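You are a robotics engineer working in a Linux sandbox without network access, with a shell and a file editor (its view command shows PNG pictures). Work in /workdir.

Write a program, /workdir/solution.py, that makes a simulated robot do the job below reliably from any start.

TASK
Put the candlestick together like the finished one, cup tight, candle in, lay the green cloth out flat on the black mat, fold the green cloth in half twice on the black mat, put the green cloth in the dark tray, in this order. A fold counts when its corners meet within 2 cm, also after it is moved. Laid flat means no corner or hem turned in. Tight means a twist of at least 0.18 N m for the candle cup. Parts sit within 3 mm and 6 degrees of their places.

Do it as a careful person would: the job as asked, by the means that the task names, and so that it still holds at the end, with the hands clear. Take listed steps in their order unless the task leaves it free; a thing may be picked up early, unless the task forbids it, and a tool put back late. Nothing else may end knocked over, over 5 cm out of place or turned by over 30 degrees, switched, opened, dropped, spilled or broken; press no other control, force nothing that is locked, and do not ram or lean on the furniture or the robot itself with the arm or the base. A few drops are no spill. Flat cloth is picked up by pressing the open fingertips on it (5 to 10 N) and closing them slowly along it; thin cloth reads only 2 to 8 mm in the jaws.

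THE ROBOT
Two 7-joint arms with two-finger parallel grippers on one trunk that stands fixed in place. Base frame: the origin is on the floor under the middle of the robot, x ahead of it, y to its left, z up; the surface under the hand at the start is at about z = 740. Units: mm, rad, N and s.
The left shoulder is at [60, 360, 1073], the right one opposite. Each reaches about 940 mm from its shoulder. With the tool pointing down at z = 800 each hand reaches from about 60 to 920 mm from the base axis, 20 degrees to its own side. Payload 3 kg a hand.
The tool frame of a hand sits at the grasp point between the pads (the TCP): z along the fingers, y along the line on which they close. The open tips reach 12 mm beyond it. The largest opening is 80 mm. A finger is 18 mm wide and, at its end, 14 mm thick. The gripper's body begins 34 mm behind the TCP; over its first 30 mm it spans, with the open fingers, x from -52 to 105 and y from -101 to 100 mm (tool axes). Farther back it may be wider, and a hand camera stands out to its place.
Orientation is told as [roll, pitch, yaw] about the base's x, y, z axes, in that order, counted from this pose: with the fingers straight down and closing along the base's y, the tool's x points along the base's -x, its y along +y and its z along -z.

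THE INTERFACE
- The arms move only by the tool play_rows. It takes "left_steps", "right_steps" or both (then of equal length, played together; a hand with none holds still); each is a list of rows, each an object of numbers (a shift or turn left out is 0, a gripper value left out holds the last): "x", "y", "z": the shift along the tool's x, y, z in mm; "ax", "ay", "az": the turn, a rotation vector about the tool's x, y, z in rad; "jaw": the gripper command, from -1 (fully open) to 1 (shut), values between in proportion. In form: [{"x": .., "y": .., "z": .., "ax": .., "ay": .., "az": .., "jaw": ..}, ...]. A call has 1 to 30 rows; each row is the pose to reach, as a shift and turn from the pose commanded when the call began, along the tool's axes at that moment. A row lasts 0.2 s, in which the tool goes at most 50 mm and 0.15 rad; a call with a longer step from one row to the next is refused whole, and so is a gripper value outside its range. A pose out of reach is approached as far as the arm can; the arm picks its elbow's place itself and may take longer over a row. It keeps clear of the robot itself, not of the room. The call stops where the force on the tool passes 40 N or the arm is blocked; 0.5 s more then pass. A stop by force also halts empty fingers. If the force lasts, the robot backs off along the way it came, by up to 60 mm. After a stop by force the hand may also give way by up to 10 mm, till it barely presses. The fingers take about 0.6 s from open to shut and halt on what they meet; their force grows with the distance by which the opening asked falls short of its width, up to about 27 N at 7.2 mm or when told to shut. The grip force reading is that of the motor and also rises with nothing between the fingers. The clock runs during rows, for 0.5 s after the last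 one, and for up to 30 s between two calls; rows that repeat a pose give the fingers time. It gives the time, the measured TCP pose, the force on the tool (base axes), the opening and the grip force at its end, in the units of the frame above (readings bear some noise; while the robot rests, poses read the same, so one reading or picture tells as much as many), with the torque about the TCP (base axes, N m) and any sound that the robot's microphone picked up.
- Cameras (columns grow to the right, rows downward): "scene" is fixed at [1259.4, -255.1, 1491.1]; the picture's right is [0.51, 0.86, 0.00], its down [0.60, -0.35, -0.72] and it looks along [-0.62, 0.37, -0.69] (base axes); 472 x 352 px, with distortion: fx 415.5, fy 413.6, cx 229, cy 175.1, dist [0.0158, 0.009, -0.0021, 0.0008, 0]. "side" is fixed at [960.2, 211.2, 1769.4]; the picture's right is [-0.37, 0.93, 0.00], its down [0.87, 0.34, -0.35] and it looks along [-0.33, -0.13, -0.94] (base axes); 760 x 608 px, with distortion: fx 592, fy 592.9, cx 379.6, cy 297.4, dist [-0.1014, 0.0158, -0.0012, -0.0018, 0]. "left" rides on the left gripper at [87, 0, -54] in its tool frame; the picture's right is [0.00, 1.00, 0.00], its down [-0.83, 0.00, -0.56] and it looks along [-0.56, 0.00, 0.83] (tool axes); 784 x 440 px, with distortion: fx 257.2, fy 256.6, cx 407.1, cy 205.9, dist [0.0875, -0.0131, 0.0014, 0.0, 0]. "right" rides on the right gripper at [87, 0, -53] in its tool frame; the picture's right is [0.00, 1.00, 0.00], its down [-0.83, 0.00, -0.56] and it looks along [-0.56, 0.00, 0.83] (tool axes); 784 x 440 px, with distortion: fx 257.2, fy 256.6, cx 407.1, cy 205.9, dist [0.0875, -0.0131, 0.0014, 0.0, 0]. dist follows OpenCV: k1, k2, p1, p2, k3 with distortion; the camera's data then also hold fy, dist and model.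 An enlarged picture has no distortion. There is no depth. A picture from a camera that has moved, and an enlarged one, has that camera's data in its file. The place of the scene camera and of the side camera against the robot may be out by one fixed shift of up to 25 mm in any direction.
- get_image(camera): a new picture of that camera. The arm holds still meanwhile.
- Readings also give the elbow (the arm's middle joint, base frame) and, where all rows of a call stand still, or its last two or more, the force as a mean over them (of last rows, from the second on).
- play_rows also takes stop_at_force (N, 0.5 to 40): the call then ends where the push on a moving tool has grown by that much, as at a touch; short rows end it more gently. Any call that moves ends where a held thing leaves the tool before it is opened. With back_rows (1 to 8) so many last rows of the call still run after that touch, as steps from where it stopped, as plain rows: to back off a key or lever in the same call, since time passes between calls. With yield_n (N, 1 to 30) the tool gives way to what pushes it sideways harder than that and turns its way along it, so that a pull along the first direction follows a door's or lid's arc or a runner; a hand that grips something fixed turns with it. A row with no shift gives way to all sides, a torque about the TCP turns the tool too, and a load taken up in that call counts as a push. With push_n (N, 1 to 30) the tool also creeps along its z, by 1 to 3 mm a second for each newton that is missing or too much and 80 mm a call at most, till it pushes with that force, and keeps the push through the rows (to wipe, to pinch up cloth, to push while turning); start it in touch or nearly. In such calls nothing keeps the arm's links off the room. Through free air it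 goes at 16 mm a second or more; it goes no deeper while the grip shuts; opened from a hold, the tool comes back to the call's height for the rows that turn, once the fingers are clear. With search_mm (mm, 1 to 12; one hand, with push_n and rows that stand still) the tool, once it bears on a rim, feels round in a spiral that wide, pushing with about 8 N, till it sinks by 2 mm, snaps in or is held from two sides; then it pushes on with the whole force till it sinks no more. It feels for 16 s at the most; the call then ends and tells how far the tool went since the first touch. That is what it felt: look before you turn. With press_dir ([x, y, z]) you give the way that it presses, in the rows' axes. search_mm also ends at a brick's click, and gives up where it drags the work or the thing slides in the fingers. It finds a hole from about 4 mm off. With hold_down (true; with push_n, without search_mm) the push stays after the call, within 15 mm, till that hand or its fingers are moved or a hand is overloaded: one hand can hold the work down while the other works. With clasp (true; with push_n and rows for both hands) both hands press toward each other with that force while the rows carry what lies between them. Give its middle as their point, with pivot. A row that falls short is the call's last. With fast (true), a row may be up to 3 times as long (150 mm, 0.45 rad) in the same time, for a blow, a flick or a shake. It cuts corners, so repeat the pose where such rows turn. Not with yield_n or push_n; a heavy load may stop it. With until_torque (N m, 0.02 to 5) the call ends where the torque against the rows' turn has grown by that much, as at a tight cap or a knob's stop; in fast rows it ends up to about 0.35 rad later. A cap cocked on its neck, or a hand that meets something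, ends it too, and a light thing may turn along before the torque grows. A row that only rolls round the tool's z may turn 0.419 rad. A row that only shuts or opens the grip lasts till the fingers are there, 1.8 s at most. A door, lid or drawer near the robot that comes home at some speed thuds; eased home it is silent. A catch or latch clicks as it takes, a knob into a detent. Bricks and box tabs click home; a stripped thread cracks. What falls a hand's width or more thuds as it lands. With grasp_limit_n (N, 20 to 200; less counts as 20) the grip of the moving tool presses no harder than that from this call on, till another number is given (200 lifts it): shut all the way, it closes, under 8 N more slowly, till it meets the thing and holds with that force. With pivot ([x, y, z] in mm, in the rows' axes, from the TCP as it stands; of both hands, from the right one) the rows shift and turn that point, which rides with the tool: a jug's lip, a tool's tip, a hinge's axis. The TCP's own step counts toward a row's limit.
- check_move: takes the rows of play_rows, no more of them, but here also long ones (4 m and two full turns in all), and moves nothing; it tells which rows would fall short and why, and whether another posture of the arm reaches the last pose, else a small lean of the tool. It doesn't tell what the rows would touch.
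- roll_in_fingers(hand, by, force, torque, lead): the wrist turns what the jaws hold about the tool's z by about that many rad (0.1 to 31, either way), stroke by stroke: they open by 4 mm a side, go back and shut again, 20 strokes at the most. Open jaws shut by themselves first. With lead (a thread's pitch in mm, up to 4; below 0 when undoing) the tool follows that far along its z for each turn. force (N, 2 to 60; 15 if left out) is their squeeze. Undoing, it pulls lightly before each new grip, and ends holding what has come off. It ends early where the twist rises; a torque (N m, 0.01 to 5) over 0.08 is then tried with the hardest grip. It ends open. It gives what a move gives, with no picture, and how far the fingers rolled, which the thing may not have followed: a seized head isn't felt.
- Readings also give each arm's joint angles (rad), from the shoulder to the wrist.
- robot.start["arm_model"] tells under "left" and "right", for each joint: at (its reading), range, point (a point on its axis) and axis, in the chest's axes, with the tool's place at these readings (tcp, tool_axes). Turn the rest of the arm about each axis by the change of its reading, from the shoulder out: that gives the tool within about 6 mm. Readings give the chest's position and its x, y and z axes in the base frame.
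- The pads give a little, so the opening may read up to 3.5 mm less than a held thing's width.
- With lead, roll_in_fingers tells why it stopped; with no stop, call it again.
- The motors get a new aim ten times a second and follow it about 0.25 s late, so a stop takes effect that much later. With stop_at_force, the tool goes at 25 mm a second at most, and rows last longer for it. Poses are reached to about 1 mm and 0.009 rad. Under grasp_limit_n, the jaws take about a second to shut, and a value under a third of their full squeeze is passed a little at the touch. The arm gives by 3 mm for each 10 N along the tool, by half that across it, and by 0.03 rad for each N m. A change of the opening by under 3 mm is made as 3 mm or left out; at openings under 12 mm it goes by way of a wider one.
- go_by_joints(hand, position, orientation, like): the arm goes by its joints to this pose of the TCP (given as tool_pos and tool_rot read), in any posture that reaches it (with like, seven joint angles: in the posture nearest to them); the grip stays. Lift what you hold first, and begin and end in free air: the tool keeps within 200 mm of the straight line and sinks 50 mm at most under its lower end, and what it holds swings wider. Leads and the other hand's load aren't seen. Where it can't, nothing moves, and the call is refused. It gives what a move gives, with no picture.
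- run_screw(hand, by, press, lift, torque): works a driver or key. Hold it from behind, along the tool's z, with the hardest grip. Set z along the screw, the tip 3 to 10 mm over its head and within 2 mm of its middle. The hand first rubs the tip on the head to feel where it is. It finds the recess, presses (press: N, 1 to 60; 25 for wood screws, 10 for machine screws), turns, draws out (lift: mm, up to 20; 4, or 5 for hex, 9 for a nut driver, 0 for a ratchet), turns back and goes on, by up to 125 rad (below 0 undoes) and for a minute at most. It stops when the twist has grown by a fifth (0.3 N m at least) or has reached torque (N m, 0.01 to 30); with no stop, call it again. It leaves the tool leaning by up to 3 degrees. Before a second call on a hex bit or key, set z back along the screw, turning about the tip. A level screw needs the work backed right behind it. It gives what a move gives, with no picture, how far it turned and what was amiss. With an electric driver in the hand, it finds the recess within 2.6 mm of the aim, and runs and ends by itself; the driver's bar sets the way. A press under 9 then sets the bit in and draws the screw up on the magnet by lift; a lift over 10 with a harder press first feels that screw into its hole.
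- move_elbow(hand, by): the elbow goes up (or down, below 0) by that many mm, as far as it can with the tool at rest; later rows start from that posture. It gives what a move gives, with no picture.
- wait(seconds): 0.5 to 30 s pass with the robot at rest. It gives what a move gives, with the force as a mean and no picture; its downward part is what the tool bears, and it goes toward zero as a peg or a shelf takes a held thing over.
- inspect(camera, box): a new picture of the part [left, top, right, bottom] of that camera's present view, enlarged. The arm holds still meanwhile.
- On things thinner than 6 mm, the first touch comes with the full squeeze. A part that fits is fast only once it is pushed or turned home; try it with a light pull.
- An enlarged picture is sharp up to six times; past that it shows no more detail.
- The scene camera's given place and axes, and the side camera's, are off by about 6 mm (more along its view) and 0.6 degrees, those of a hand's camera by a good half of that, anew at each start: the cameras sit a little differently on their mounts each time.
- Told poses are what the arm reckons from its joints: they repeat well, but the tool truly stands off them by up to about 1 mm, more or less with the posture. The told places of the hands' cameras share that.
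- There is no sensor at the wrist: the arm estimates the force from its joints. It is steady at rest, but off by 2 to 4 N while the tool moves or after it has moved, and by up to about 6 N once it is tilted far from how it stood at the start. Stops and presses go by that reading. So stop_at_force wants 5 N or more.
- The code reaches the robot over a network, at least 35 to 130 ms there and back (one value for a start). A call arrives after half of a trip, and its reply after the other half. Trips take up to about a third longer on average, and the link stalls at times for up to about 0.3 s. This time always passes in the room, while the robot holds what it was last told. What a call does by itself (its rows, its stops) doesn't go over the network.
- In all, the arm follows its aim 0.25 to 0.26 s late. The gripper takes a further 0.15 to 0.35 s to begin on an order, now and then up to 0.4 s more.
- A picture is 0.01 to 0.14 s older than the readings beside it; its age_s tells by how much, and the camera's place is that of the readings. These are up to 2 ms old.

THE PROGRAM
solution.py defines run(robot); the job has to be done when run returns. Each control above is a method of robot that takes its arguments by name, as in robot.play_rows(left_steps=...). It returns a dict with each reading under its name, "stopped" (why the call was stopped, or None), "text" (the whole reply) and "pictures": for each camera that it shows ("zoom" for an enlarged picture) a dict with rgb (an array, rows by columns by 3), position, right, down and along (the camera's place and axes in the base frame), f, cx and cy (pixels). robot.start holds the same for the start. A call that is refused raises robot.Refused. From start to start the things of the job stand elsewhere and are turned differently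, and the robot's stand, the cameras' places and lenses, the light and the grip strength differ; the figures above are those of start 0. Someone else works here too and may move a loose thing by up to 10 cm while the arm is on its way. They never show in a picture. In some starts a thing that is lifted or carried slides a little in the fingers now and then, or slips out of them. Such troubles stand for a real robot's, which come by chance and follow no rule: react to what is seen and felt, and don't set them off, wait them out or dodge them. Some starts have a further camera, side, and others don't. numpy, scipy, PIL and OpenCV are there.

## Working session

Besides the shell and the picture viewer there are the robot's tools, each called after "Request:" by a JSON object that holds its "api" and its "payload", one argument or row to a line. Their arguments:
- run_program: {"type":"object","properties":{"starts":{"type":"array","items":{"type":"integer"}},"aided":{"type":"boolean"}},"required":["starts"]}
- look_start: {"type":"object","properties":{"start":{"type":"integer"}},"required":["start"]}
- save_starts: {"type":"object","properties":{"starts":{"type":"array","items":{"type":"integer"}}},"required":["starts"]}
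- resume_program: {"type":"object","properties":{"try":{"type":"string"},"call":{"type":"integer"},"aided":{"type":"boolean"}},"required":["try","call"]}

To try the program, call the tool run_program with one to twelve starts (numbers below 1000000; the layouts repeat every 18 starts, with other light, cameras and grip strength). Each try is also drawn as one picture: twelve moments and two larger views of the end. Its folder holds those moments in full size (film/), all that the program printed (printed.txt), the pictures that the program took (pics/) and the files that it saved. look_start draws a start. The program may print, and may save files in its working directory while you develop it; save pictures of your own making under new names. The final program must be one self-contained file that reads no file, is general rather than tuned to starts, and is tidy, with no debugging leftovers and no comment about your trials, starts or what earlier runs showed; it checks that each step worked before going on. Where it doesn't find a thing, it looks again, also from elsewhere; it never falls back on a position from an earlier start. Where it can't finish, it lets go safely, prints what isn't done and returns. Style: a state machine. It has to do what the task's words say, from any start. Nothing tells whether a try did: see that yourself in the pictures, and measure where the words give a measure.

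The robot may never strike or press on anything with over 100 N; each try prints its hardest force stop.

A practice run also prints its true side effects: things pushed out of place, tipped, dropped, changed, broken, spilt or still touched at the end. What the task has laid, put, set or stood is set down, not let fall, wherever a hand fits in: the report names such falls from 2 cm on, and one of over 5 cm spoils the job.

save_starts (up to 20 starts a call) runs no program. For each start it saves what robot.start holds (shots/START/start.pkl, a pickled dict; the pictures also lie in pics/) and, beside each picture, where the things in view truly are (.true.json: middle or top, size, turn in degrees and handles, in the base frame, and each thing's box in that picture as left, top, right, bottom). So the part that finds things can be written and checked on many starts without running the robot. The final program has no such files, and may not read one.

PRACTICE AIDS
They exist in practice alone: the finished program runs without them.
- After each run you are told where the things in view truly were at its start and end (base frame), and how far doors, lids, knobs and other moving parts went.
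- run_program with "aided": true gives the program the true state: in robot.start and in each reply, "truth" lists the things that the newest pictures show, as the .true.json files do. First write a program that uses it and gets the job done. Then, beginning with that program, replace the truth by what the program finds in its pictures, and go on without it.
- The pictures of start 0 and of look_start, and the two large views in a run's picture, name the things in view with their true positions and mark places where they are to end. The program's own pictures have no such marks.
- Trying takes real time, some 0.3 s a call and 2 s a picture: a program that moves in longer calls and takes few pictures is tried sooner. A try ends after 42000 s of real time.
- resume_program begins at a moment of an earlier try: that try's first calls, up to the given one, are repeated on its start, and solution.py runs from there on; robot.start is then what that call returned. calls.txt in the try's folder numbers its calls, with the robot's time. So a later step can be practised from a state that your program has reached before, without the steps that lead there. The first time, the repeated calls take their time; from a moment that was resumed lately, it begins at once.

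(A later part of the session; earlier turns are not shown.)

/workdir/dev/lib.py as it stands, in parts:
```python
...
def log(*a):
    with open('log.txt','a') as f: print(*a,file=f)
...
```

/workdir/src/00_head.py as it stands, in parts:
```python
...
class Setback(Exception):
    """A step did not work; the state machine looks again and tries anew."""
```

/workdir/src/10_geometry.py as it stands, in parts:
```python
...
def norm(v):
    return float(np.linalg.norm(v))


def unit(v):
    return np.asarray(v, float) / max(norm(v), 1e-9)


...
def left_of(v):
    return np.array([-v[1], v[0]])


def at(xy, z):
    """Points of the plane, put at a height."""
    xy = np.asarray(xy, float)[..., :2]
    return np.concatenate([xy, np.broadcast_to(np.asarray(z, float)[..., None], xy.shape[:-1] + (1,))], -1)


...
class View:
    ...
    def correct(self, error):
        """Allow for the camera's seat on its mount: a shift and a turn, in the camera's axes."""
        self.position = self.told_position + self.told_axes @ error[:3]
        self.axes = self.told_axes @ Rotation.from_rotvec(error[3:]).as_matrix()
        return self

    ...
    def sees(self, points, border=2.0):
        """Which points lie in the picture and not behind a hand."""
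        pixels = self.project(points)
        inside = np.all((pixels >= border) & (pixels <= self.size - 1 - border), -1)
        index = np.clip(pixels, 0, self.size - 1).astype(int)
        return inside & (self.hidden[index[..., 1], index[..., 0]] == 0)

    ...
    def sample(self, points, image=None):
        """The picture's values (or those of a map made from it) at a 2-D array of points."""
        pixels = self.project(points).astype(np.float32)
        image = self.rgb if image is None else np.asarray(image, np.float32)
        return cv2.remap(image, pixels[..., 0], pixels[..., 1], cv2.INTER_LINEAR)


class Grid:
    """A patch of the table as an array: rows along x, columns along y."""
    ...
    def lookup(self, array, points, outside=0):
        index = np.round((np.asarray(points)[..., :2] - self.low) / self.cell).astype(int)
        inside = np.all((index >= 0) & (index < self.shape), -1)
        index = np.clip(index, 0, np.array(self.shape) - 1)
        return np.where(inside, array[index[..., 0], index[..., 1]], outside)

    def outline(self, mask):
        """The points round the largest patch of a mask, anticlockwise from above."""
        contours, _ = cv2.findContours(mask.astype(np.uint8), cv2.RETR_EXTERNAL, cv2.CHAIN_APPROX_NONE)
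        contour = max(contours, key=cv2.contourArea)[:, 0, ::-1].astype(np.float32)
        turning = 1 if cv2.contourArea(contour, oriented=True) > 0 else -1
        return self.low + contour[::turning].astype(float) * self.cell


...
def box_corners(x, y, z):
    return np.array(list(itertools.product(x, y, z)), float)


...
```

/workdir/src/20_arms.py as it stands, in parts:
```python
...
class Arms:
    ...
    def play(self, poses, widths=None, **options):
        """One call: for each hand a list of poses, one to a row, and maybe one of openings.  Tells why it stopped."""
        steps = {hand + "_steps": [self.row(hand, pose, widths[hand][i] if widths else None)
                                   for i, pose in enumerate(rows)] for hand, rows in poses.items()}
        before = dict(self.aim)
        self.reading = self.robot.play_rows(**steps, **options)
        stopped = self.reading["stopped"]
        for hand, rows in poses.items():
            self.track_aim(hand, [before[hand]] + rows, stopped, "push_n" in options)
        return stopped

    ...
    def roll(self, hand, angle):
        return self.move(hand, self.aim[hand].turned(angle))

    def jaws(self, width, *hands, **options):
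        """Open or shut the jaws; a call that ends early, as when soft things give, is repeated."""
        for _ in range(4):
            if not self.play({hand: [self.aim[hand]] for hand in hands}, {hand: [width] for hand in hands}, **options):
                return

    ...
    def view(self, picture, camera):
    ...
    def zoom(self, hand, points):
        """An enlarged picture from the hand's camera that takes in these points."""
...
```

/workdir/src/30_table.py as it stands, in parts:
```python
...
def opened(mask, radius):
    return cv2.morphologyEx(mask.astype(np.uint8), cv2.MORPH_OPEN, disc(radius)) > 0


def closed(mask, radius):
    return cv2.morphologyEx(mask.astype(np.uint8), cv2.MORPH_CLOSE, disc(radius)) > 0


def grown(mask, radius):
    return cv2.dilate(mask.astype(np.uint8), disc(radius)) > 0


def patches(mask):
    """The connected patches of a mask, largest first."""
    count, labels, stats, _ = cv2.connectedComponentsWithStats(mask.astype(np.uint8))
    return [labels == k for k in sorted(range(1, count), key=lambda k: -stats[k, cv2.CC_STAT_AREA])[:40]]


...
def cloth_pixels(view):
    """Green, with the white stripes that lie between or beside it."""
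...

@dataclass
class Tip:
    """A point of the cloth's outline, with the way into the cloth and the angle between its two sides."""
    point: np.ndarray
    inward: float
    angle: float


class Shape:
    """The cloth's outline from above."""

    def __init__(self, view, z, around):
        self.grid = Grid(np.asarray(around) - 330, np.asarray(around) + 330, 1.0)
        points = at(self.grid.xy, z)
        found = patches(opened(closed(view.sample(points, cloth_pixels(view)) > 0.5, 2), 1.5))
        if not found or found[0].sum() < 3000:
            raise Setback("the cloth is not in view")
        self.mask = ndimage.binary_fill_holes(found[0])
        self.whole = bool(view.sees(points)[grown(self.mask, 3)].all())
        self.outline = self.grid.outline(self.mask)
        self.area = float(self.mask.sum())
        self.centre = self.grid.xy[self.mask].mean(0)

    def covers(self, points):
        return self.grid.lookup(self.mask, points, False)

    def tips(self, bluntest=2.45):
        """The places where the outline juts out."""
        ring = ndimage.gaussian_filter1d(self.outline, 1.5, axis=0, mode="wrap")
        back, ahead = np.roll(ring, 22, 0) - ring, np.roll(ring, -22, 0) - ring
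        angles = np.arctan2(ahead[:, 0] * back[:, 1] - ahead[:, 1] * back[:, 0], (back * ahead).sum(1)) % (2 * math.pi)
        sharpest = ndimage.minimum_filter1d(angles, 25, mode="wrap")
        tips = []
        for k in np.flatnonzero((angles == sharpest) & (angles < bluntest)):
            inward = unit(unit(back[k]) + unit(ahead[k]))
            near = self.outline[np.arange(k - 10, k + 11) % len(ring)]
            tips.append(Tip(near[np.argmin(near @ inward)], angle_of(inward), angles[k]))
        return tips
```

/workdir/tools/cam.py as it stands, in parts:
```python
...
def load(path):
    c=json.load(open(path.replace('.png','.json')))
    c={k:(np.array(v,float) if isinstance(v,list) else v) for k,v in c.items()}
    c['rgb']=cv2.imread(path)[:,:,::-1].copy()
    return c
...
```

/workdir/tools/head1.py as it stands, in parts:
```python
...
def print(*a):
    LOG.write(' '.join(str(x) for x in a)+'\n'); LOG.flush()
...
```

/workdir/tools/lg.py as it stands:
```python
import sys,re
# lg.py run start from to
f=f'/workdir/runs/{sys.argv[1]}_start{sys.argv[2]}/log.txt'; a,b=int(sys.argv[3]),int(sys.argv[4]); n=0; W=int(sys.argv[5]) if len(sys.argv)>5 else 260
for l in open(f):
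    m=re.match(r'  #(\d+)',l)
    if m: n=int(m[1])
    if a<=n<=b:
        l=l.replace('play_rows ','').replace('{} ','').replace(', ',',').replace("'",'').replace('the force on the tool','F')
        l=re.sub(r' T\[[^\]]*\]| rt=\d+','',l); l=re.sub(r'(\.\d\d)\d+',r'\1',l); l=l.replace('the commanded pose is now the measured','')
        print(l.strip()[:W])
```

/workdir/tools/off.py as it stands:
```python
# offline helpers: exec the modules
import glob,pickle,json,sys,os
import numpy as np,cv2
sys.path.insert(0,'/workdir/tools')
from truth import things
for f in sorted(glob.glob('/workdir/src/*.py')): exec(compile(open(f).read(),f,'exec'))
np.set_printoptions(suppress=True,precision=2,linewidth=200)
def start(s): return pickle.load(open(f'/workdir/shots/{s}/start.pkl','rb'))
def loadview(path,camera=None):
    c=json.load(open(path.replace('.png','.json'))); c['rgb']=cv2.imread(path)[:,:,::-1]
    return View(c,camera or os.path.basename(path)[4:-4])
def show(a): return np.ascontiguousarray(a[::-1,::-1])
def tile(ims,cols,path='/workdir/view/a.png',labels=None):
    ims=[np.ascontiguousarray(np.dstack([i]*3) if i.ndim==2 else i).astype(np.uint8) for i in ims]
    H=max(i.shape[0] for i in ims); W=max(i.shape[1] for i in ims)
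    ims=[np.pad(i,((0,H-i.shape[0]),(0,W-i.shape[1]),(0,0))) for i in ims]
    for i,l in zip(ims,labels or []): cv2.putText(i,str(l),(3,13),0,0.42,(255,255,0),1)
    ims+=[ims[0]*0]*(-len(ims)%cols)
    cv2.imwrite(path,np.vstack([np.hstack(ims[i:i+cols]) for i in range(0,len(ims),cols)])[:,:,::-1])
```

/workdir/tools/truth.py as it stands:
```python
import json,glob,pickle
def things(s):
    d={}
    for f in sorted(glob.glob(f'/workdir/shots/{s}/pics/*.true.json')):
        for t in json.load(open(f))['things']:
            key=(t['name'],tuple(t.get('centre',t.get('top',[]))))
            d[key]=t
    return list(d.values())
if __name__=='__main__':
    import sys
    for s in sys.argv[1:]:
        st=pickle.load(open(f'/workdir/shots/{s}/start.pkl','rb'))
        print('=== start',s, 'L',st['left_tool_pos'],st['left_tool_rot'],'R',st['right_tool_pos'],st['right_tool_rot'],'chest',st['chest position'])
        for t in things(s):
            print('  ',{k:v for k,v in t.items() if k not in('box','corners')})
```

View /workdir/view/a.png

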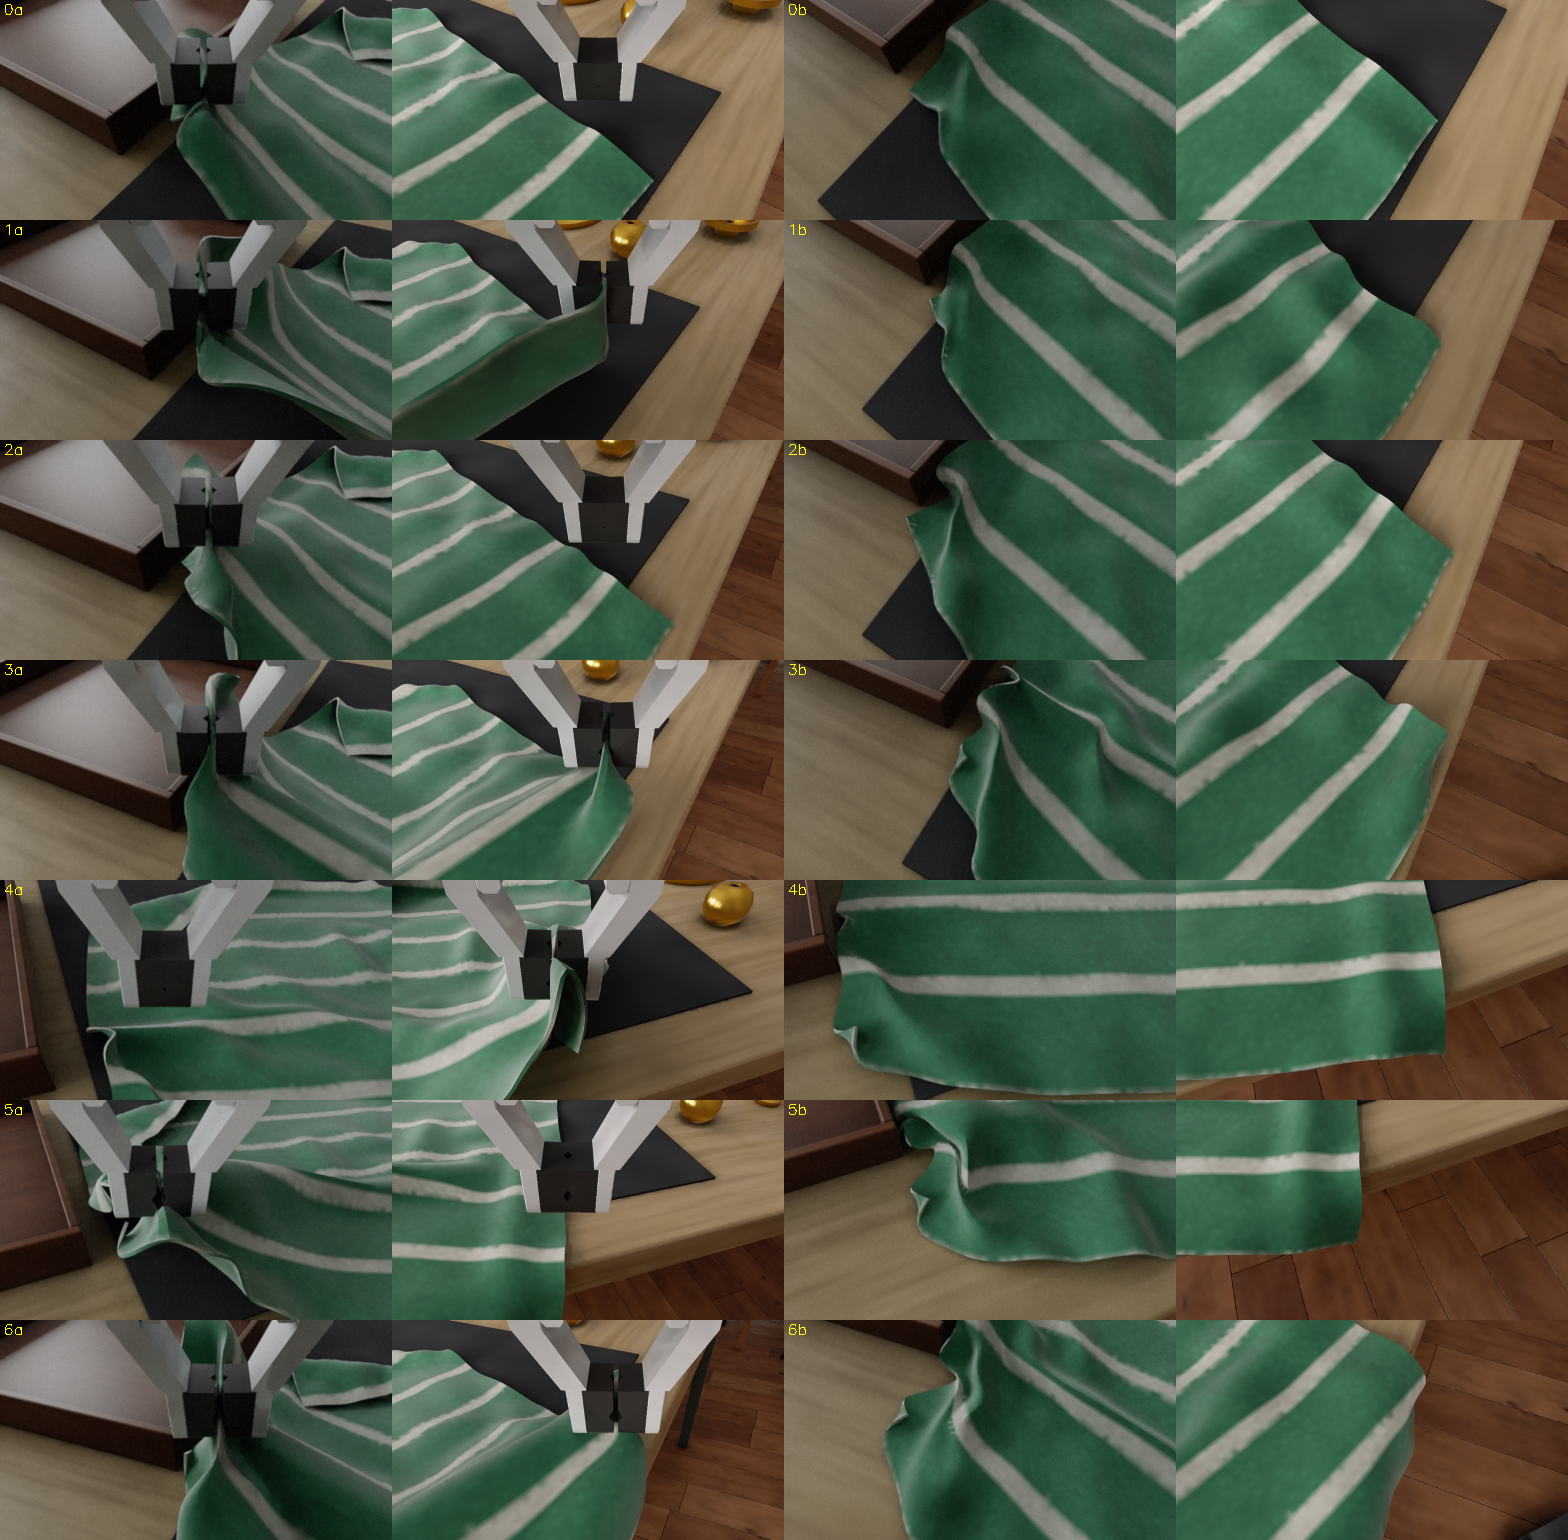

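```bash
cd /workdir; ls runs/008_start8/pics | grep zoom.png | head -8 | tr '\n' ' '; python tools/lg.py 008 8 3 12 230; python - <<'E'
import glob,cv2,numpy as np
z=sorted(glob.glob('/workdir/runs/008_start8/pics/*zoom.png'))
a=[cv2.imread(f)[::-1,::-1] for f in (z[2],z[6],z[18])]
b=cv2.imread('/workdir/runs/007_start8/pics/066_zoom.png')
cv2.imwrite('/workdir/view/a.png',np.vstack([np.hstack([b,a[0]]),np.hstack(a[1:])]))
E
```

```text
086_zoom.png 096_zoom.png 097_zoom.png 101_zoom.png 102_zoom.png 107_zoom.png 108_zoom.png 112_zoom.png #3 t=146.4 |r n21 [596.7,-42.1,1016.2] [-0.06,-0.09,0.59] F[0.5,1.9,-1.7] w80.0 g0.0
#4 t=148.9 |r n9 [559.1,-99.6,1000.0] [-0.00,0.00,-0.50] F[-0.5,1.9,-2.6] w80.0 g0.2
#5 t=152.5 |l n14 [664.3,247.3,758.4] [-0.00,0.0,0.60] F[0.9,-0.5,-0.6] w44.0 g0.0 |r n14 [616.6,1.2,757.2] [-0.00,0.00,-0.96] F[-0.6,-0.6,-2.4] w44.0 g0.1
#6 {push_n: 7} t=161.5 |l n10 [664.9,246.0,756.2] [-0.00,-0.00,0.60] F[-1.0,-4.3,6.7] w2.4 g43.1 |r n10 [618.4,3.0,755.7] [0.00,0.00,-0.96] F[-0.7,2.6,6.9] w4.2 g5.1
#7 t=162.6 |l n3 [664.1,247.9,792.8] [0.00,0.00,0.60] F[-0.7,-1.5,-1.3] w2.4 g42.5 |r n3 [617.3,1.0,792.1] [0.0,0.00,-0.96] F[-1.1,0.1,-2.8] w0.0 g33.1 >> stopped in row 3 (right hand): the held thing left the tool;  one
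#8 inspect {camera: left,box: [206,180,625,415]} t=162.6
#9 inspect {camera: right,box: [205,162,643,409]} t=162.6
TEST 0 (45,44,21,21,step,7) w 2.4 0.0 corner-tcp [-13.1   4.1 -18.8] [-34.3   1.  -49.1]
#10 t=164.1 |l n3 [660.6,246.2,758.0] [0.0,0.00,0.60] F[0.3,-0.4,0.5] w2.4 g43.2 |r n3 [614.7,0.7,757.8] [0.0,0.00,-0.96] F[0.0,0.7,-0.2] w0.0 g33.6
#11 t=165.8 |l n1 [660.5,246.3,757.9] [0.00,0.00,0.60] F[0.3,-0.1,0.3] w44.4 g0.1 |r n1 [614.8,0.8,758.0] [0.0,0.00,-0.96] F[-0.2,0.7,-0.5] w43.6 g0.0
#12 t=167.1 |l n3 [681.0,246.0,828.5] [0.00,0.00,0.60] F[0.1,0.2,-0.7] w44.4 g0.1 |r n3 [634.9,0.8,828.6] [0.0,0.00,-0.96] F[-0.2,-0.1,-1.6] w43.6 g0.1[ WARN:0@0.036] global loadsave.cpp:275 findDecoder imread_('/workdir/runs/007_start8/pics/066_zoom.png'): can't open/read file: check file path/integrity
Traceback (most recent call last):
  File "<stdin>", line 5, in <module>
ValueError: all the input arrays must have same number of dimensions, but the array at index 0 has 1 dimension(s) and the array at index 1 has 3 dimension(s)
```

View /workdir/view/a.png

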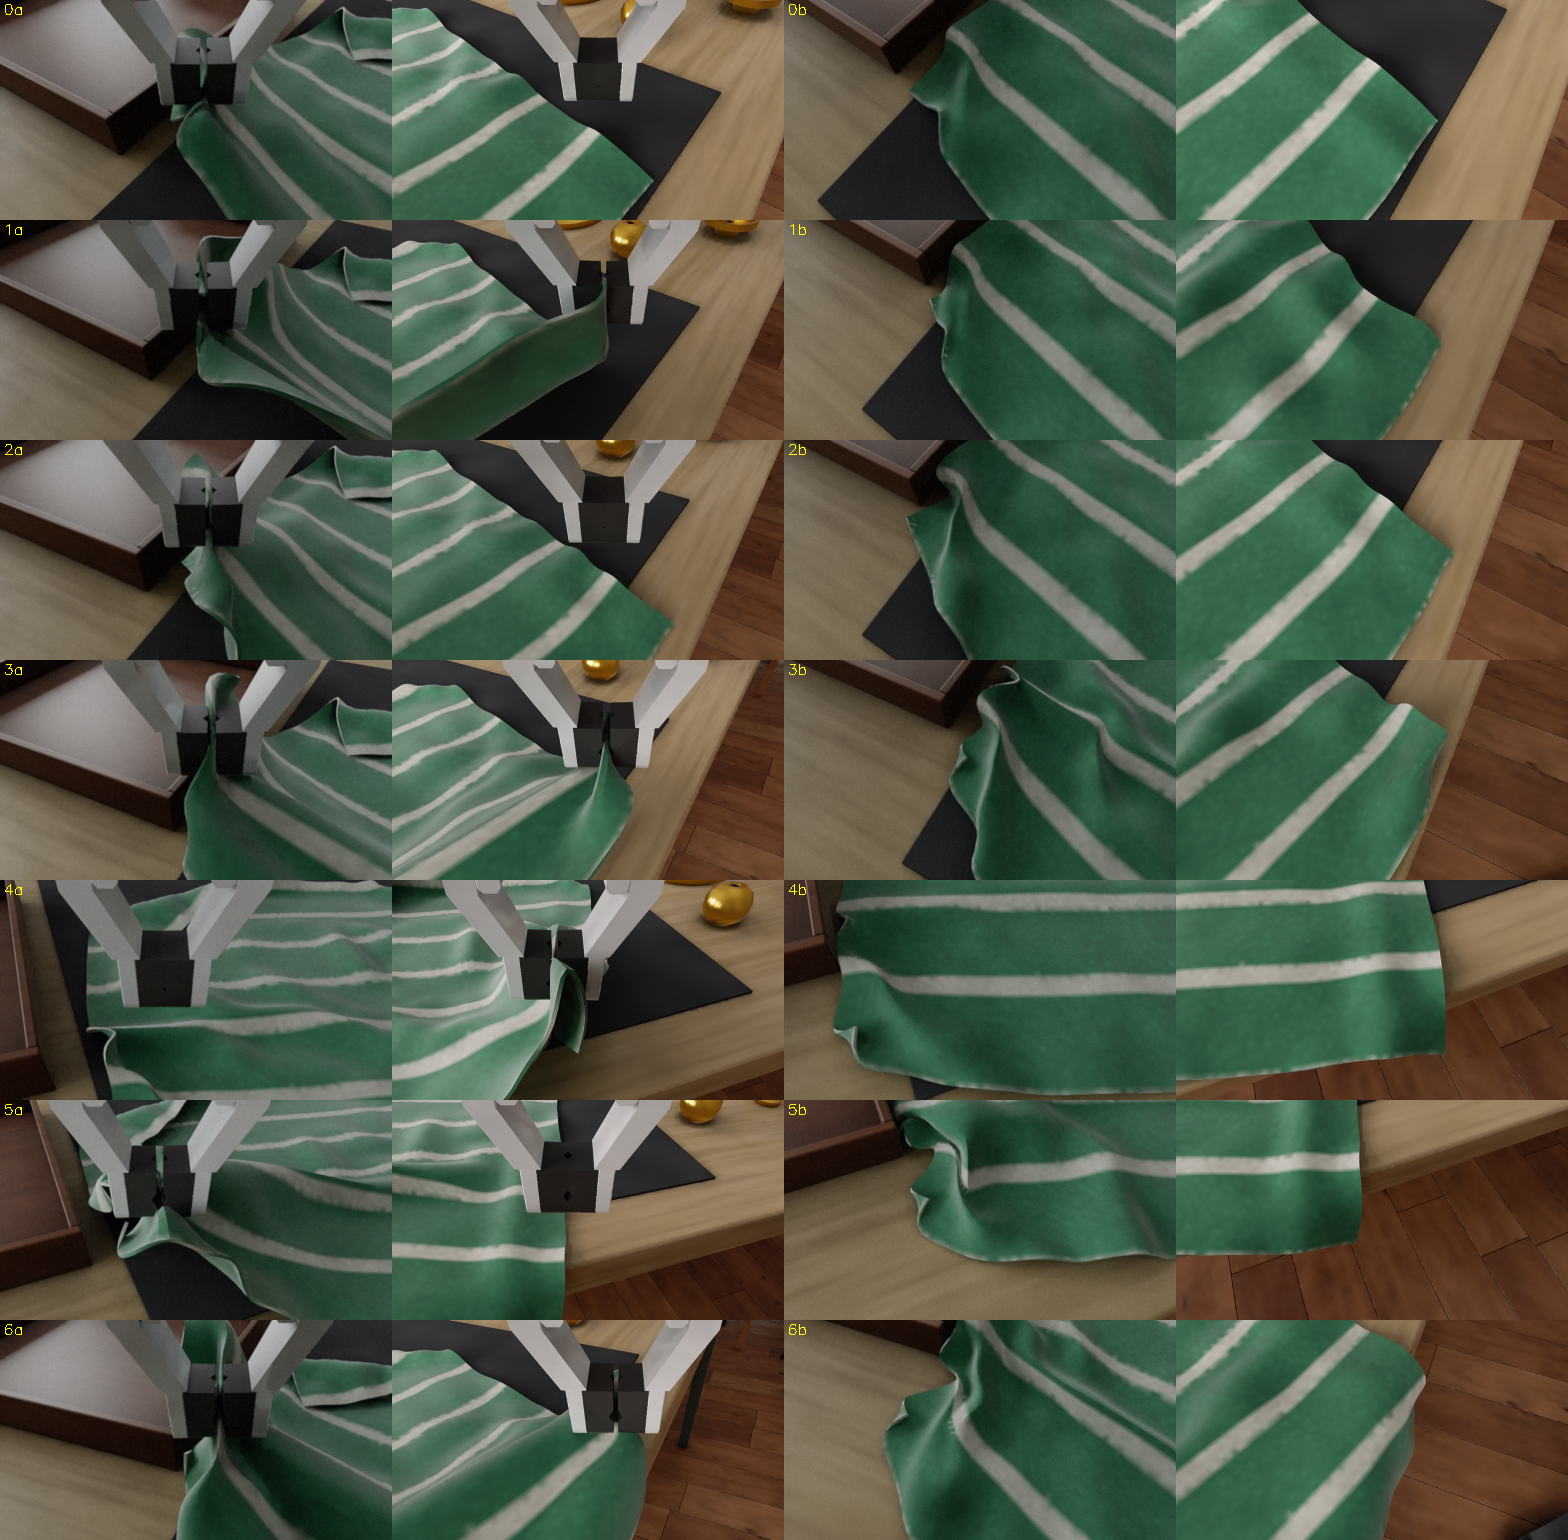

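```bash
cd /workdir; grep push_n runs/008_start8/log.txt | sed -E 's/ T\[[^]]*\]//g; s/\[-?0\.[0-9]+, -?0\.[0-9]+, -?[0-9.]+\] F/F/g; s/play_rows//; s/>>.*//' | cut -c1-190; grep -h "stopped in" runs/008_start8/log.txt | sed -E 's/\|.*>>//' | cut -c1-140; ls runs/008_start8/pics runs/007_start8/pics | grep png | tr '\n' ' '; python - <<'E'
import glob,cv2,numpy as np
z=sorted(glob.glob('/workdir/runs/008_start8/pics/*zoom.png'))
b=cv2.imread('/workdir/runs/007_start8/top_04.png')[250:420,20:220]; c=cv2.imread('/workdir/runs/007_start8/top_06.png')[250:420,20:220]
b=cv2.resize(np.hstack([b,c]),(784,333)); a=cv2.imread(z[0])[::-1,::-1]
cv2.imwrite('/workdir/view/a.png',np.vstack([b,a]))
E
```

```text
  #6  {'push_n': 7} t=161.5 rt=1167 |l n10 [664.9, 246.0, 756.2] F[-1.0, -4.3, 6.7] w2.4 g43.1 |r n10 [618.4, 3.0, 755.7] F[-0.7, 2.6, 6.9] w4.2 g5.1
  #16  {'push_n': 7} t=182.3 rt=1401 |l n10 [650.0, 253.9, 755.8] F[0.0, -4.5, 7.3] w2.8 g43.3 |r n10 [599.6, 15.6, 755.4] F[-1.2, 5.8, 8.3] w4.4 g5.4
  #26  {'push_n': 7} t=199.8 rt=1593 |l n9 [650.0, 252.9, 756.2] F[0.9, 0.9, 6.8] w2.2 g43.1 |r n9 [587.4, 28.1, 755.9] F[-0.6, 0.4, 7.3] w1.8 g3.1
  #36  {'push_n': 7} t=221.6 rt=1838 |l n12 [643.5, 263.8, 755.7] F[-1.6, -3.3, 7.2] w2.8 g42.5 |r n12 [570.1, 37.5, 755.6] F[0.8, 3.7, 7.7] w2.8 g8.3
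  #46  {'push_n': 7} t=236.3 rt=2008 |l n10 [631.4, 239.1, 756.4] F[4.1, 10.9, 7.5] w0.0 g29.8 |r n10 [565.0, 47.7, 754.7] F[-3.3, -11.7, 7.1] w2.4 g42.9
  #56  {'push_n': 7} t=253.0 rt=2178 |l n10 [612.0, 254.3, 756.4] F[-0.6, -4.6, 6.9] w5.6 g4.9 |r n10 [529.1, 48.7, 753.9] F[-2.2, 3.0, 7.5] w0.2 g1.9 
  #66  {'push_n': 7} t=265.2 rt=2303 |l n6 [624.6, 254.8, 756.4] F[-0.2, -2.9, 6.0] w2.8 g42.6 |r n6 [539.5, 64.6, 753.7] F[-0.1, 0.9, 5.1] w1.6 g43.0 
  #76  {'push_n': 7} t=283.6 rt=2496 |l n10 [634.2, 266.7, 756.1] F[-1.8, 0.4, 7.6] w2.8 g42.6 |r n10 [568.9, 51.1, 755.4] F[0.5, 0.3, 6.8] w0.0 g34.1 
  #86  {'push_n': 10} t=302.9 rt=2661 |l n9 [605.3, 276.9, 756.1] F[-0.1, 0.1, 10.7] w3.0 g10.6 |r n9 [543.1, 79.6, 753.6] F[-3.7, -0.4, 10.8] w1.8 g2.5 
  #96  {'push_n': 7, 'grasp_limit_n': 40} t=312.6 rt=2730 |l n6 [601.3, 283.7, 821.0] F[1.1, 4.0, -1.5] w0.0 g33.5 |r n6 [553.4, 91.9, 819.0] F[-1.2, -1.2, -0.2] w0.0 g33.2 
  #7 play_rows {} t=162.6 rt=1182  stopped in row 3 (right hand): the held thing left the tool; the commanded pose is now the measured one
  #27 play_rows {} t=200.9 rt=1608  stopped in row 3 (right hand): the held thing left the tool; the commanded pose is now the measured one
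  #55 play_rows {} t=244.2 rt=2088  stops so far: 1, the hardest at 40 N / stopped in row 5 (left hand): the force on the tool passed its li
  #87 play_rows {} t=304.1 rt=2674  stops so far: 1, the hardest at 40 N / stopped in row 3 (right hand): the held thing left the tool; the 
  #95 play_rows {} t=310.4 rt=2724  stops so far: 2, the hardest at 47 N / stopped in row 7 (left hand): the force on the tool passed its li
  #100 play_rows {} t=316.2 rt=2745  stops so far: 3, the hardest at 47 N / stopped in row 8 (right hand): the force on the tool passed its 
000_left.png 000_right.png 000_scene.png 000_side.png 006_left.png 009_left.png 011_left.png 015_right.png 017_right.png 019_right.png 022_right.png 024_right.png 027_right.png 029_right.png 032_zoom.png 051_zoom.png 064_zoom.png 076_zoom.png 085_zoom.png 101_zoom.png 117_zoom.png 086_zoom.png 087_left.png 088_right.png 096_zoom.png 097_zoom.png 101_zoom.png 102_zoom.png 107_zoom.png 108_zoom.png 112_zoom.png 113_zoom.png 118_zoom.png 119_zoom.png 123_zoom.png 124_zoom.png 129_zoom.png 130_zoom.png 134_zoom.png 135_zoom.png 140_zoom.png 141_zoom.png 145_zoom.png 146_zoom.png 151_zoom.png 152_zoom.png 156_zoom.png 157_zoom.png 162_zoom.png 163_zoom.png 167_zoom.png 168_zoom.png 173_zoom.png 174_zoom.png 178_zoom.png 179_zoom.png 184_zoom.png 185_zoom.png 189_zoom.png 190_zoom.png 194_zoom.png 195_zoom.png 199_zoom.png 201_zoom.png 
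```

View /workdir/view/a.png

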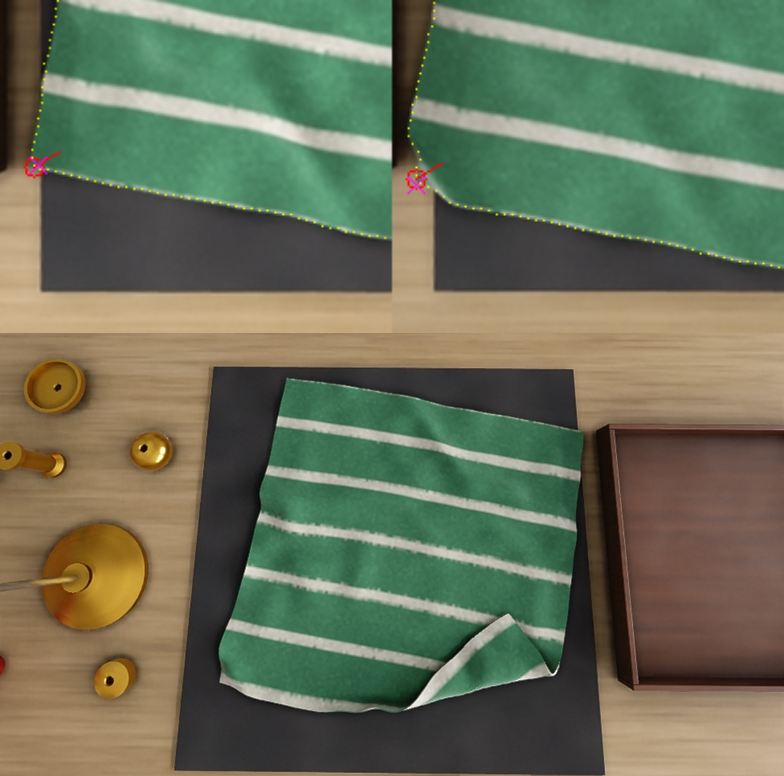

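```bash
cd /workdir
python - <<'E'
p='/workdir/src/30_table.py'; s=open(p).read()
a=s.index('@dataclass\nclass Tip')
s=s[:a]+'''@dataclass
class Tip:
    """A point where the cloth's outline juts out."""
    point: np.ndarray
    sides: np.ndarray  # the ways in which the outline leaves it, anticlockwise first
    likeness: float  # how well it looks like one of the cloth's own corners, up to 1

    @property
    def inward(self):
        return unit(self.sides.sum(0))

    @property
    def angle(self):
        return math.acos(np.clip(self.sides[0] @ self.sides[1], -1, 1))


class Shape:
    """The cloth from above."""

    def __init__(self, view, z, around):
        self.grid = Grid(np.asarray(around) - 330, np.asarray(around) + 330, 1.0)
        points = at(self.grid.xy, z)
        found = patches(opened(closed(view.sample(points, cloth_pixels(view)) > 0.5, 2), 1.5))
        if not found or found[0].sum() < 3000:
            raise Setback("the cloth is not in view")
        self.mask = ndimage.binary_fill_holes(found[0])
        self.shown = view.sees(points)
        self.outline = self.grid.outline(self.mask)
        self.area = float(self.mask.sum())
        self.centre = self.grid.xy[self.mask].mean(0)
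        colour = view.sample(points).astype(float) + 1
        paleness = colour[..., 0] / colour[..., 1]
        self.stripes = self.mask & (paleness > (np.percentile(paleness[self.mask], 35) + 1) / 2)

    @property
    def whole(self):
        return bool(self.shown[grown(self.mask, 3)].all())

    def covers(self, points):
        return self.grid.lookup(self.mask, points, False)

    def tips(self, bluntest=2.45):
        ring = ndimage.gaussian_filter1d(self.outline, 1.5, axis=0, mode="wrap")
        back, ahead = np.roll(ring, 22, 0) - ring, np.roll(ring, -22, 0) - ring
        angles = np.arctan2(ahead[:, 0] * back[:, 1] - ahead[:, 1] * back[:, 0], (back * ahead).sum(1)) % (2 * math.pi)
        sharpest = ndimage.minimum_filter1d(angles, 25, mode="wrap")
        tips = []
        for k in np.flatnonzero((angles == sharpest) & (angles < bluntest)):
            around = np.roll(self.outline, 50 - k, 0)[:101]
            if self.grid.lookup(self.shown, around[50] + 8 * box_corners((-1, 1), (-1, 1), (0,))[:, :2]).all():
                near = around[40:61]
                point = near[np.argmin(near @ (unit(back[k]) + unit(ahead[k])))]
                sides = np.array([unit(around[80:92].mean(0) - around[55:62].mean(0)),
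                                  unit(around[9:21].mean(0) - around[39:46].mean(0))])
                tips.append(Tip(point, sides, self.corner_likeness(point, sides)))
        return tips

    def corner_likeness(self, point, sides):
        """A true corner is square, and the stripes run along one of its hems at their proper distances."""
        along, across = np.meshgrid(np.arange(4.0, 46.0, 2.0), np.arange(1.0, 66.0, 1.0))
        best = 0.0
        for first, second in (sides, sides[::-1]):
            for slant in np.linspace(-0.2, 0.2, 5):
                spots = point + along[..., None] * first + (across + slant * along)[..., None] * second
                inside = self.covers(spots)
                seen = self.grid.lookup(self.stripes, spots, False)
                for start, scale in itertools.product((0.0, STRIPE_WIDTH), (0.86, 0.93, 1.0, 1.06)):
                    due = (across / scale + start) % STRIPE_PITCH < STRIPE_WIDTH
                    due &= inside & (across > 1.5 * start)
                    overlap = 2 * (seen & due).sum() / (seen.sum() + due.sum() + 1)
                    best = max(best, overlap * min(1.0, inside.mean() + 0.1))
        return best * math.exp(-(sides[0] @ sides[1] / 0.55) ** 2)


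'''
open(p,'w').write(s)
p='/workdir/src/00_head.py'; s=open(p).read()
s=s.replace("UP = ","CLOTH_SIDE, STRIPE_PITCH, STRIPE_WIDTH = 292.0, 48.7, 9.5\nUP = ")
open(p,'w').write(s)
E
cat >> tools/off.py <<'E'
import re
def cam_errors(run):
    l=[x for x in open(f'/workdir/runs/{run}/log.txt') if x.startswith('mat')][0]
    e=re.findall(r"'(left|right)': array\(\[([^\]]*)\]",l) or re.findall(r"'(left|right)': \(\[([^\]]*)\]",l)
    return {h:np.array([float(x) for x in v.split(',')])*[1,1,1,1e-3,1e-3,1e-3] for h,v in e}
def cloth_views(run):
    E=cam_errors(run); out=[]
    zs=[f for f in sorted(glob.glob(f'/workdir/runs/{run}/pics/*zoom.png')) if json.load(open(f.replace('.png','.json')))['position'][2]<1300]
    ls=[x for x in open(f'/workdir/runs/{run}/log.txt') if ' area ' in x]
    for f,l in zip(zs,ls):
        out.append((l.split()[0],loadview(f,'right').correct(E['right']),np.array(eval(l[l.index('[['):l.index(']]')+2])),float(l.split()[-1])))
    return out
E
python - <<'E'
exec(open('/workdir/tools/off.py').read())
ims=[];rec=[]
for k in range(12):
    for lab,v,C,op in cloth_views(f'007_start{k}'):
        if lab in('start','after3') : continue
        try: s=Shape(v,745,[760,190 if k==3 else 90])
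        except Setback: continue
        for t in s.tips():
            d=np.linalg.norm(C[:,:2]-t.point,axis=1).min()
            g=Grid((-25,-50),(75,50),1.0); P=t.point+g.xy[...,:1]*t.inward+g.xy[...,1:]*left_of(t.inward)
            rec.append((t.likeness,d,k,lab,v.sample(at(P,745))))
rec.sort(key=lambda r:-r[0]); print(len(rec),'true',sum(r[1]<12 for r in rec))
sel=[r for i,r in enumerate(rec) if i<62 or r[1]<12][:90]
tile([r[4] for r in sel],15,labels=[f'{r[0]:.2f} {"T" if r[1]<12 else int(r[1])}' for r in sel])
E
```

```text
226 true 56
```

View /workdir/view/a.png

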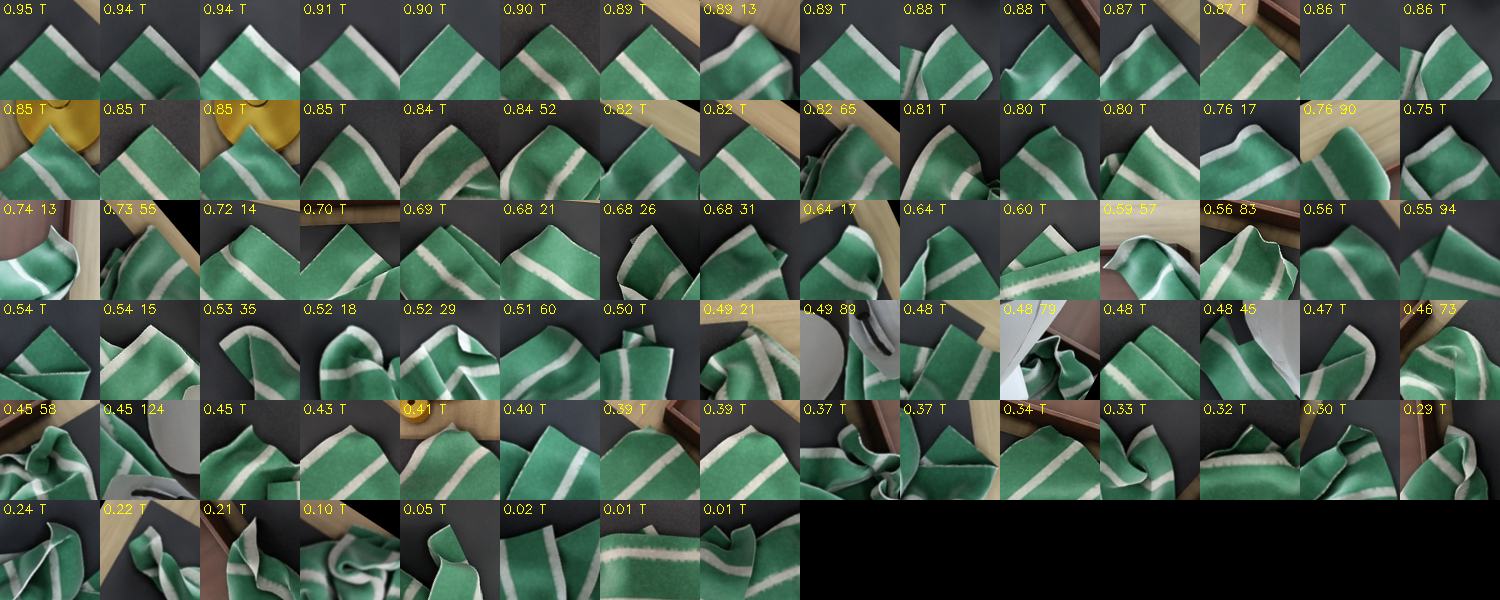

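```bash
cd /workdir; for k in 0 1 2 3 4 7 8 9; do grep -A3 "stop_at_force" runs/007_start$k/log.txt | grep -v inspect | python -c "
import sys,re
for l in sys.stdin:
    if 'stop_at' in l: print($k,re.findall(r'n\d+ (\[[^]]*\]).*?F(\[[^]]*\]).*?w([\d.]+)',l),end=' ')
    if l.startswith('hang'): print(l.strip().replace('.0','').replace(', ',','))
" | tr -d "'" | sed 's/, /,/g'; done; grep -h "meet" runs/007_start*/log.txt | sed -E 's/.*>>//' | grep -o "the arm would meet [a-z' ]*" | sort | uniq -c; python tools/lg.py 007 9 84 95 200
```

```text
0 [([609.6,225.1,1071.3],[0.4,-2.2,-1.9],1.6),([611.2,-56.3,1070.3],[1.3,3.9,0.9],2.6)] hang [[573,110,1013],[607,267,946],[575,49,842],[611,-51,1029]]
1 [([610.3,217.0,1071.3],[-1.6,-3.0,1.4],2.5),([610.7,-47.3,1071.3],[-1.2,2.2,0.8],7.3)] hang [[546,80,886],[582,-70,1001],[610,-48,1085],[603,212,1057]]
1 [([700.3,226.9,1072.6],[-0.5,1.0,1.5],2.2),([699.9,-58.3,1071.5],[0.2,-0.9,0.8],0.0)] hang [[702,231,1058],[631,242,833],[712,145,744],[735,212,833]]
2 [([609.1,234.1,1071.1],[-0.7,1.6,-1.4],1.8),([611.2,-63.3,1069.1],[-0.4,-0.8,0.4],0.0)] hang [[567,213,803],[605,238,1070],[589,196,784],[677,211,744]]
2 [([700.0,223.4,1069.4],[1.9,0.4,-0.5],1.9),([700.2,-52.0,1070.6],[-1.2,0.3,0.9],1.9)] hang [[711,-63,1072],[730,74,828],[644,180,1045],[678,120,892]]
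3 [([610.6,348.2,1071.0],[1.1,-2.6,-0.6],1.4),([609.8,19.9,1070.1],[-0.2,4.2,-0.8],2.0)] hang [[613,89,993],[621,-18,918],[611,250,826],[611,348,1066]]
4 [([609.5,267.7,1071.2],[-1.3,-3.2,-1.6],2.8),([610.9,-100.1,1070.3],[0.6,1.4,1.2],2.4)] hang [[666,84,896],[608,263,1050],[544,81,897],[608,-107,1052]]
7 [([618.8,212.7,1065.4],[0.8,1.0,0.2],2.2),([613.3,-29.1,1060.9],[-0.2,0.7,1.8],0.0)] hang [[631,224,812],[572,157,741],[670,226,866],[631,182,1020]]
7 [([699.1,192.4,1071.6],[0.7,-2.8,0.1],1.9),([699.3,-21.5,1071.6],[-0.2,3.7,-0.1],3.0)] hang [[730,-76,997],[682,59,939],[707,212,959],[722,102,843]]
8 [([611.7,227.6,1070.8],[-0.9,-4.2,-0.4],2.0),([609.5,-55.2,1069.5],[-1.9,3.6,-2.8],2.0)] hang [[614,191,1024],[610,252,839],[604,-23,809],[618,-55,1049]]
9 [([611.2,227.5,1071.0],[1.1,-4.8,0.7],2.9),([610.6,-55.6,1070.6],[0.3,3.2,0.3],2.9)] hang [[564,-77,1023],[635,91,862],[645,237,989],[555,81,1026]]
9 [([702.8,182.5,1072.2],[0.7,-2.2,1.1],2.2),([698.5,-9.6,1074.0],[2.1,1.2,-0.6],5.3)] hang [[769,-40,827],[683,-3,1050],[664,200,1005],[688,175,772]]
      9 the arm would meet the other arm
      3 the arm would meet the robot's body
#84 t=184.2 |l n12 [703.7,184.9,1070.9] [-0.06,0.02,0.03] F[8.4,5.4,-0.3] w3.1 g24.1 |r n12 [699.8,-9.5,1072.6] [0.05,-0.01,0.01] F[-7.2,-5.6,-1.5] w6.7 g24.0
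#85 {stop_at_force: 5} t=185.3 |l n10 [702.8,182.5,1072.2] [-0.09,0.02,0.03] F[0.7,-2.2,1.1] w2.2 g24.1 |r n10 [698.5,-9.6,1074.0] [0.08,-0.02,0.0] F[2.1,1.2,-0.6] w5.3 g23.9 >> stopped in row 2 (left
stretched stopped in row 2 (left hand): F changed by as much as was asked (hand on the other arm); the commanded pose now lies on the rows line,as far along as the tool got 192 2.2 5.3
#86 inspect {camera: scene,box: [100,20,400,244]} t=185.3
hang [[769.0,-40.0,827.0],[683.0,-3.0,1050.0],[664.0,200.0,1005.0],[688.0,175.0,772.0]]
#87 t=187.3 |l n6 [896.2,176.6,1043.8] [-0.06,-0.36,0.00] F[-0.4,-4.2,1.8] w1.9 g23.6 |r n6 [896.5,-6.8,1040.9] [0.27,-0.63,-0.06] F[0.7,1.9,0.8] w2.6 g24.2
#88 wait {seconds: 0.5} t=188.4
#89 t=191.3 |l n11 [613.4,187.7,760.9] [-0.00,0.01,0.03] F[9.4,-3.7,-5.8] w5.3 g24.0 |r n11 [609.8,-13.0,768.1] [0.04,-0.02,0.02] F[-7.9,3.0,6.9] w9.6 g23.9
#90 t=192.2 |l n1 [614.1,187.3,756.4] [0.0,0.01,0.02] F[8.7,-4.0,-0.4] w5.5 g24.3 |r n1 [609.9,-13.3,762.8] [0.05,-0.02,0.02] F[-7.9,3.4,7.4] w9.6 g23.9
#91 t=195.0 |l n1 [614.3,185.5,756.9] [-0.01,0.03,0.06] F[-0.6,2.1,0.1] w29.8 g0.7 |r n1 [610.8,-18.5,757.0] [-0.01,0.00,0.00] F[0.2,-1.9,0.9] w30.2 g0.0 >> left hand out of reach,approached as far as
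#92 t=196.8 |l n5 [562.1,188.2,876.0] [-0.01,0.03,0.06] F[0.2,0.7,0.5] w29.8 g0.2 |r n5 [560.2,-17.3,876.3] [-0.02,0.0,0.00] F[-0.6,-1.0,0.1] w30.2 g0.0
#93 t=198.8 |l n7 [538.4,402.3,1068.8] [-0.00,-0.00,0.06] F[0.5,-0.5,-0.3] w29.8 g0.1
#94 t=203.8 |r n22 [663.7,70.7,1022.3] [-0.17,0.27,2.53] F[2.1,-1.6,1.8] w79.7 g0.1
#95 t=205.5 |r n5 [686.2,91.1,1055.4] [0.00,0.39,-3.13] F[0.0,-2.4,0.3] w79.7 g0.3
```

```bash
cd /workdir; tail -n 6 runs/006_start2/printed.txt | cut -c1-600; grep -rhi "check\|all rows\|reach" runs/00[2345]_start0/printed.txt | cut -c1-330 | sort | uniq | head -8
```

```text
(no output)
```

```bash
cd /workdir; wc -l runs/00[2-6]*/printed.txt | head -20; grep -rhi "row [0-9]* (\|check_move\|reach" runs/00[2-6]_*/*.txt | grep -v "play_rows" | cut -c1-420 | sort | uniq | awk 'NR%3==1' | head -8; tail -n 4 runs/006_start2/log.txt | cut -c1-700
```

```text
   31 runs/002_start0/printed.txt
    8 runs/003_start0/printed.txt
    8 runs/003_start2/printed.txt
   20 runs/004_start0/printed.txt
   12 runs/005_start0/printed.txt
   12 runs/005_start1/printed.txt
   12 runs/005_start2/printed.txt
   12 runs/005_start4/printed.txt
   12 runs/005_start5/printed.txt
   12 runs/005_start6/printed.txt
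    0 runs/006_start16/printed.txt
    0 runs/006_start2/printed.txt
    0 runs/006_start4/printed.txt
    0 runs/006_start5/printed.txt
    0 runs/006_start7/printed.txt
    0 runs/006_start8/printed.txt
  139 total
   > ["stopped in row 2 (left hand): the force on the tool changed by as much as was asked; the commanded pose now lies on the row's line, as far along as the tool got"]
   > ["stopped in row 4 (right hand): the force on the tool changed by as much as was asked; the commanded pose now lies on the row's line, as far along as the tool got"]
   > ['right hand out of reach, approached as far as the arm can: row 2 (row 2: joint 2, 7 at its end (1 is at the shoulder); short by 2.0 mm and 0.14 rad)']
   > ['the right tool went since the first touch: [2.3, 0.4, -6.4]', 'stopped in row 2 (right hand): it sank and bears again, or is held from two sides; the commanded pose is now the measured one']
29 32.8 s check_move
  r [598.8, -98.1, 900.2] [0.009, 0.0, -1.444] F [-0.5, -0.8, -0.1] T [0.19, -0.05, 0.12] w 80.0 0.0 t 31.1 95
  r [600.9, -95.9, 900.3] [0.009, 0.0, -1.444] F [0.3, -0.6, -0.2] T [0.15, 0.0, 0.09] w 80.0 0.1 t 31.9 97
  r [599.1, -97.7, 900.2] [0.009, 0.002, -1.444] F [-1.7, -1.1, 0.0] T [0.11, -0.11, 0.14] w 80.0 0.0 t 32.7 99
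right hand would fall short: row 1 (row 1: joint 2, 7 at its end (1 is at the shoulder); short by 391.0 mm and 0.0 rad; another posture of the arm reaches the last pose)
```

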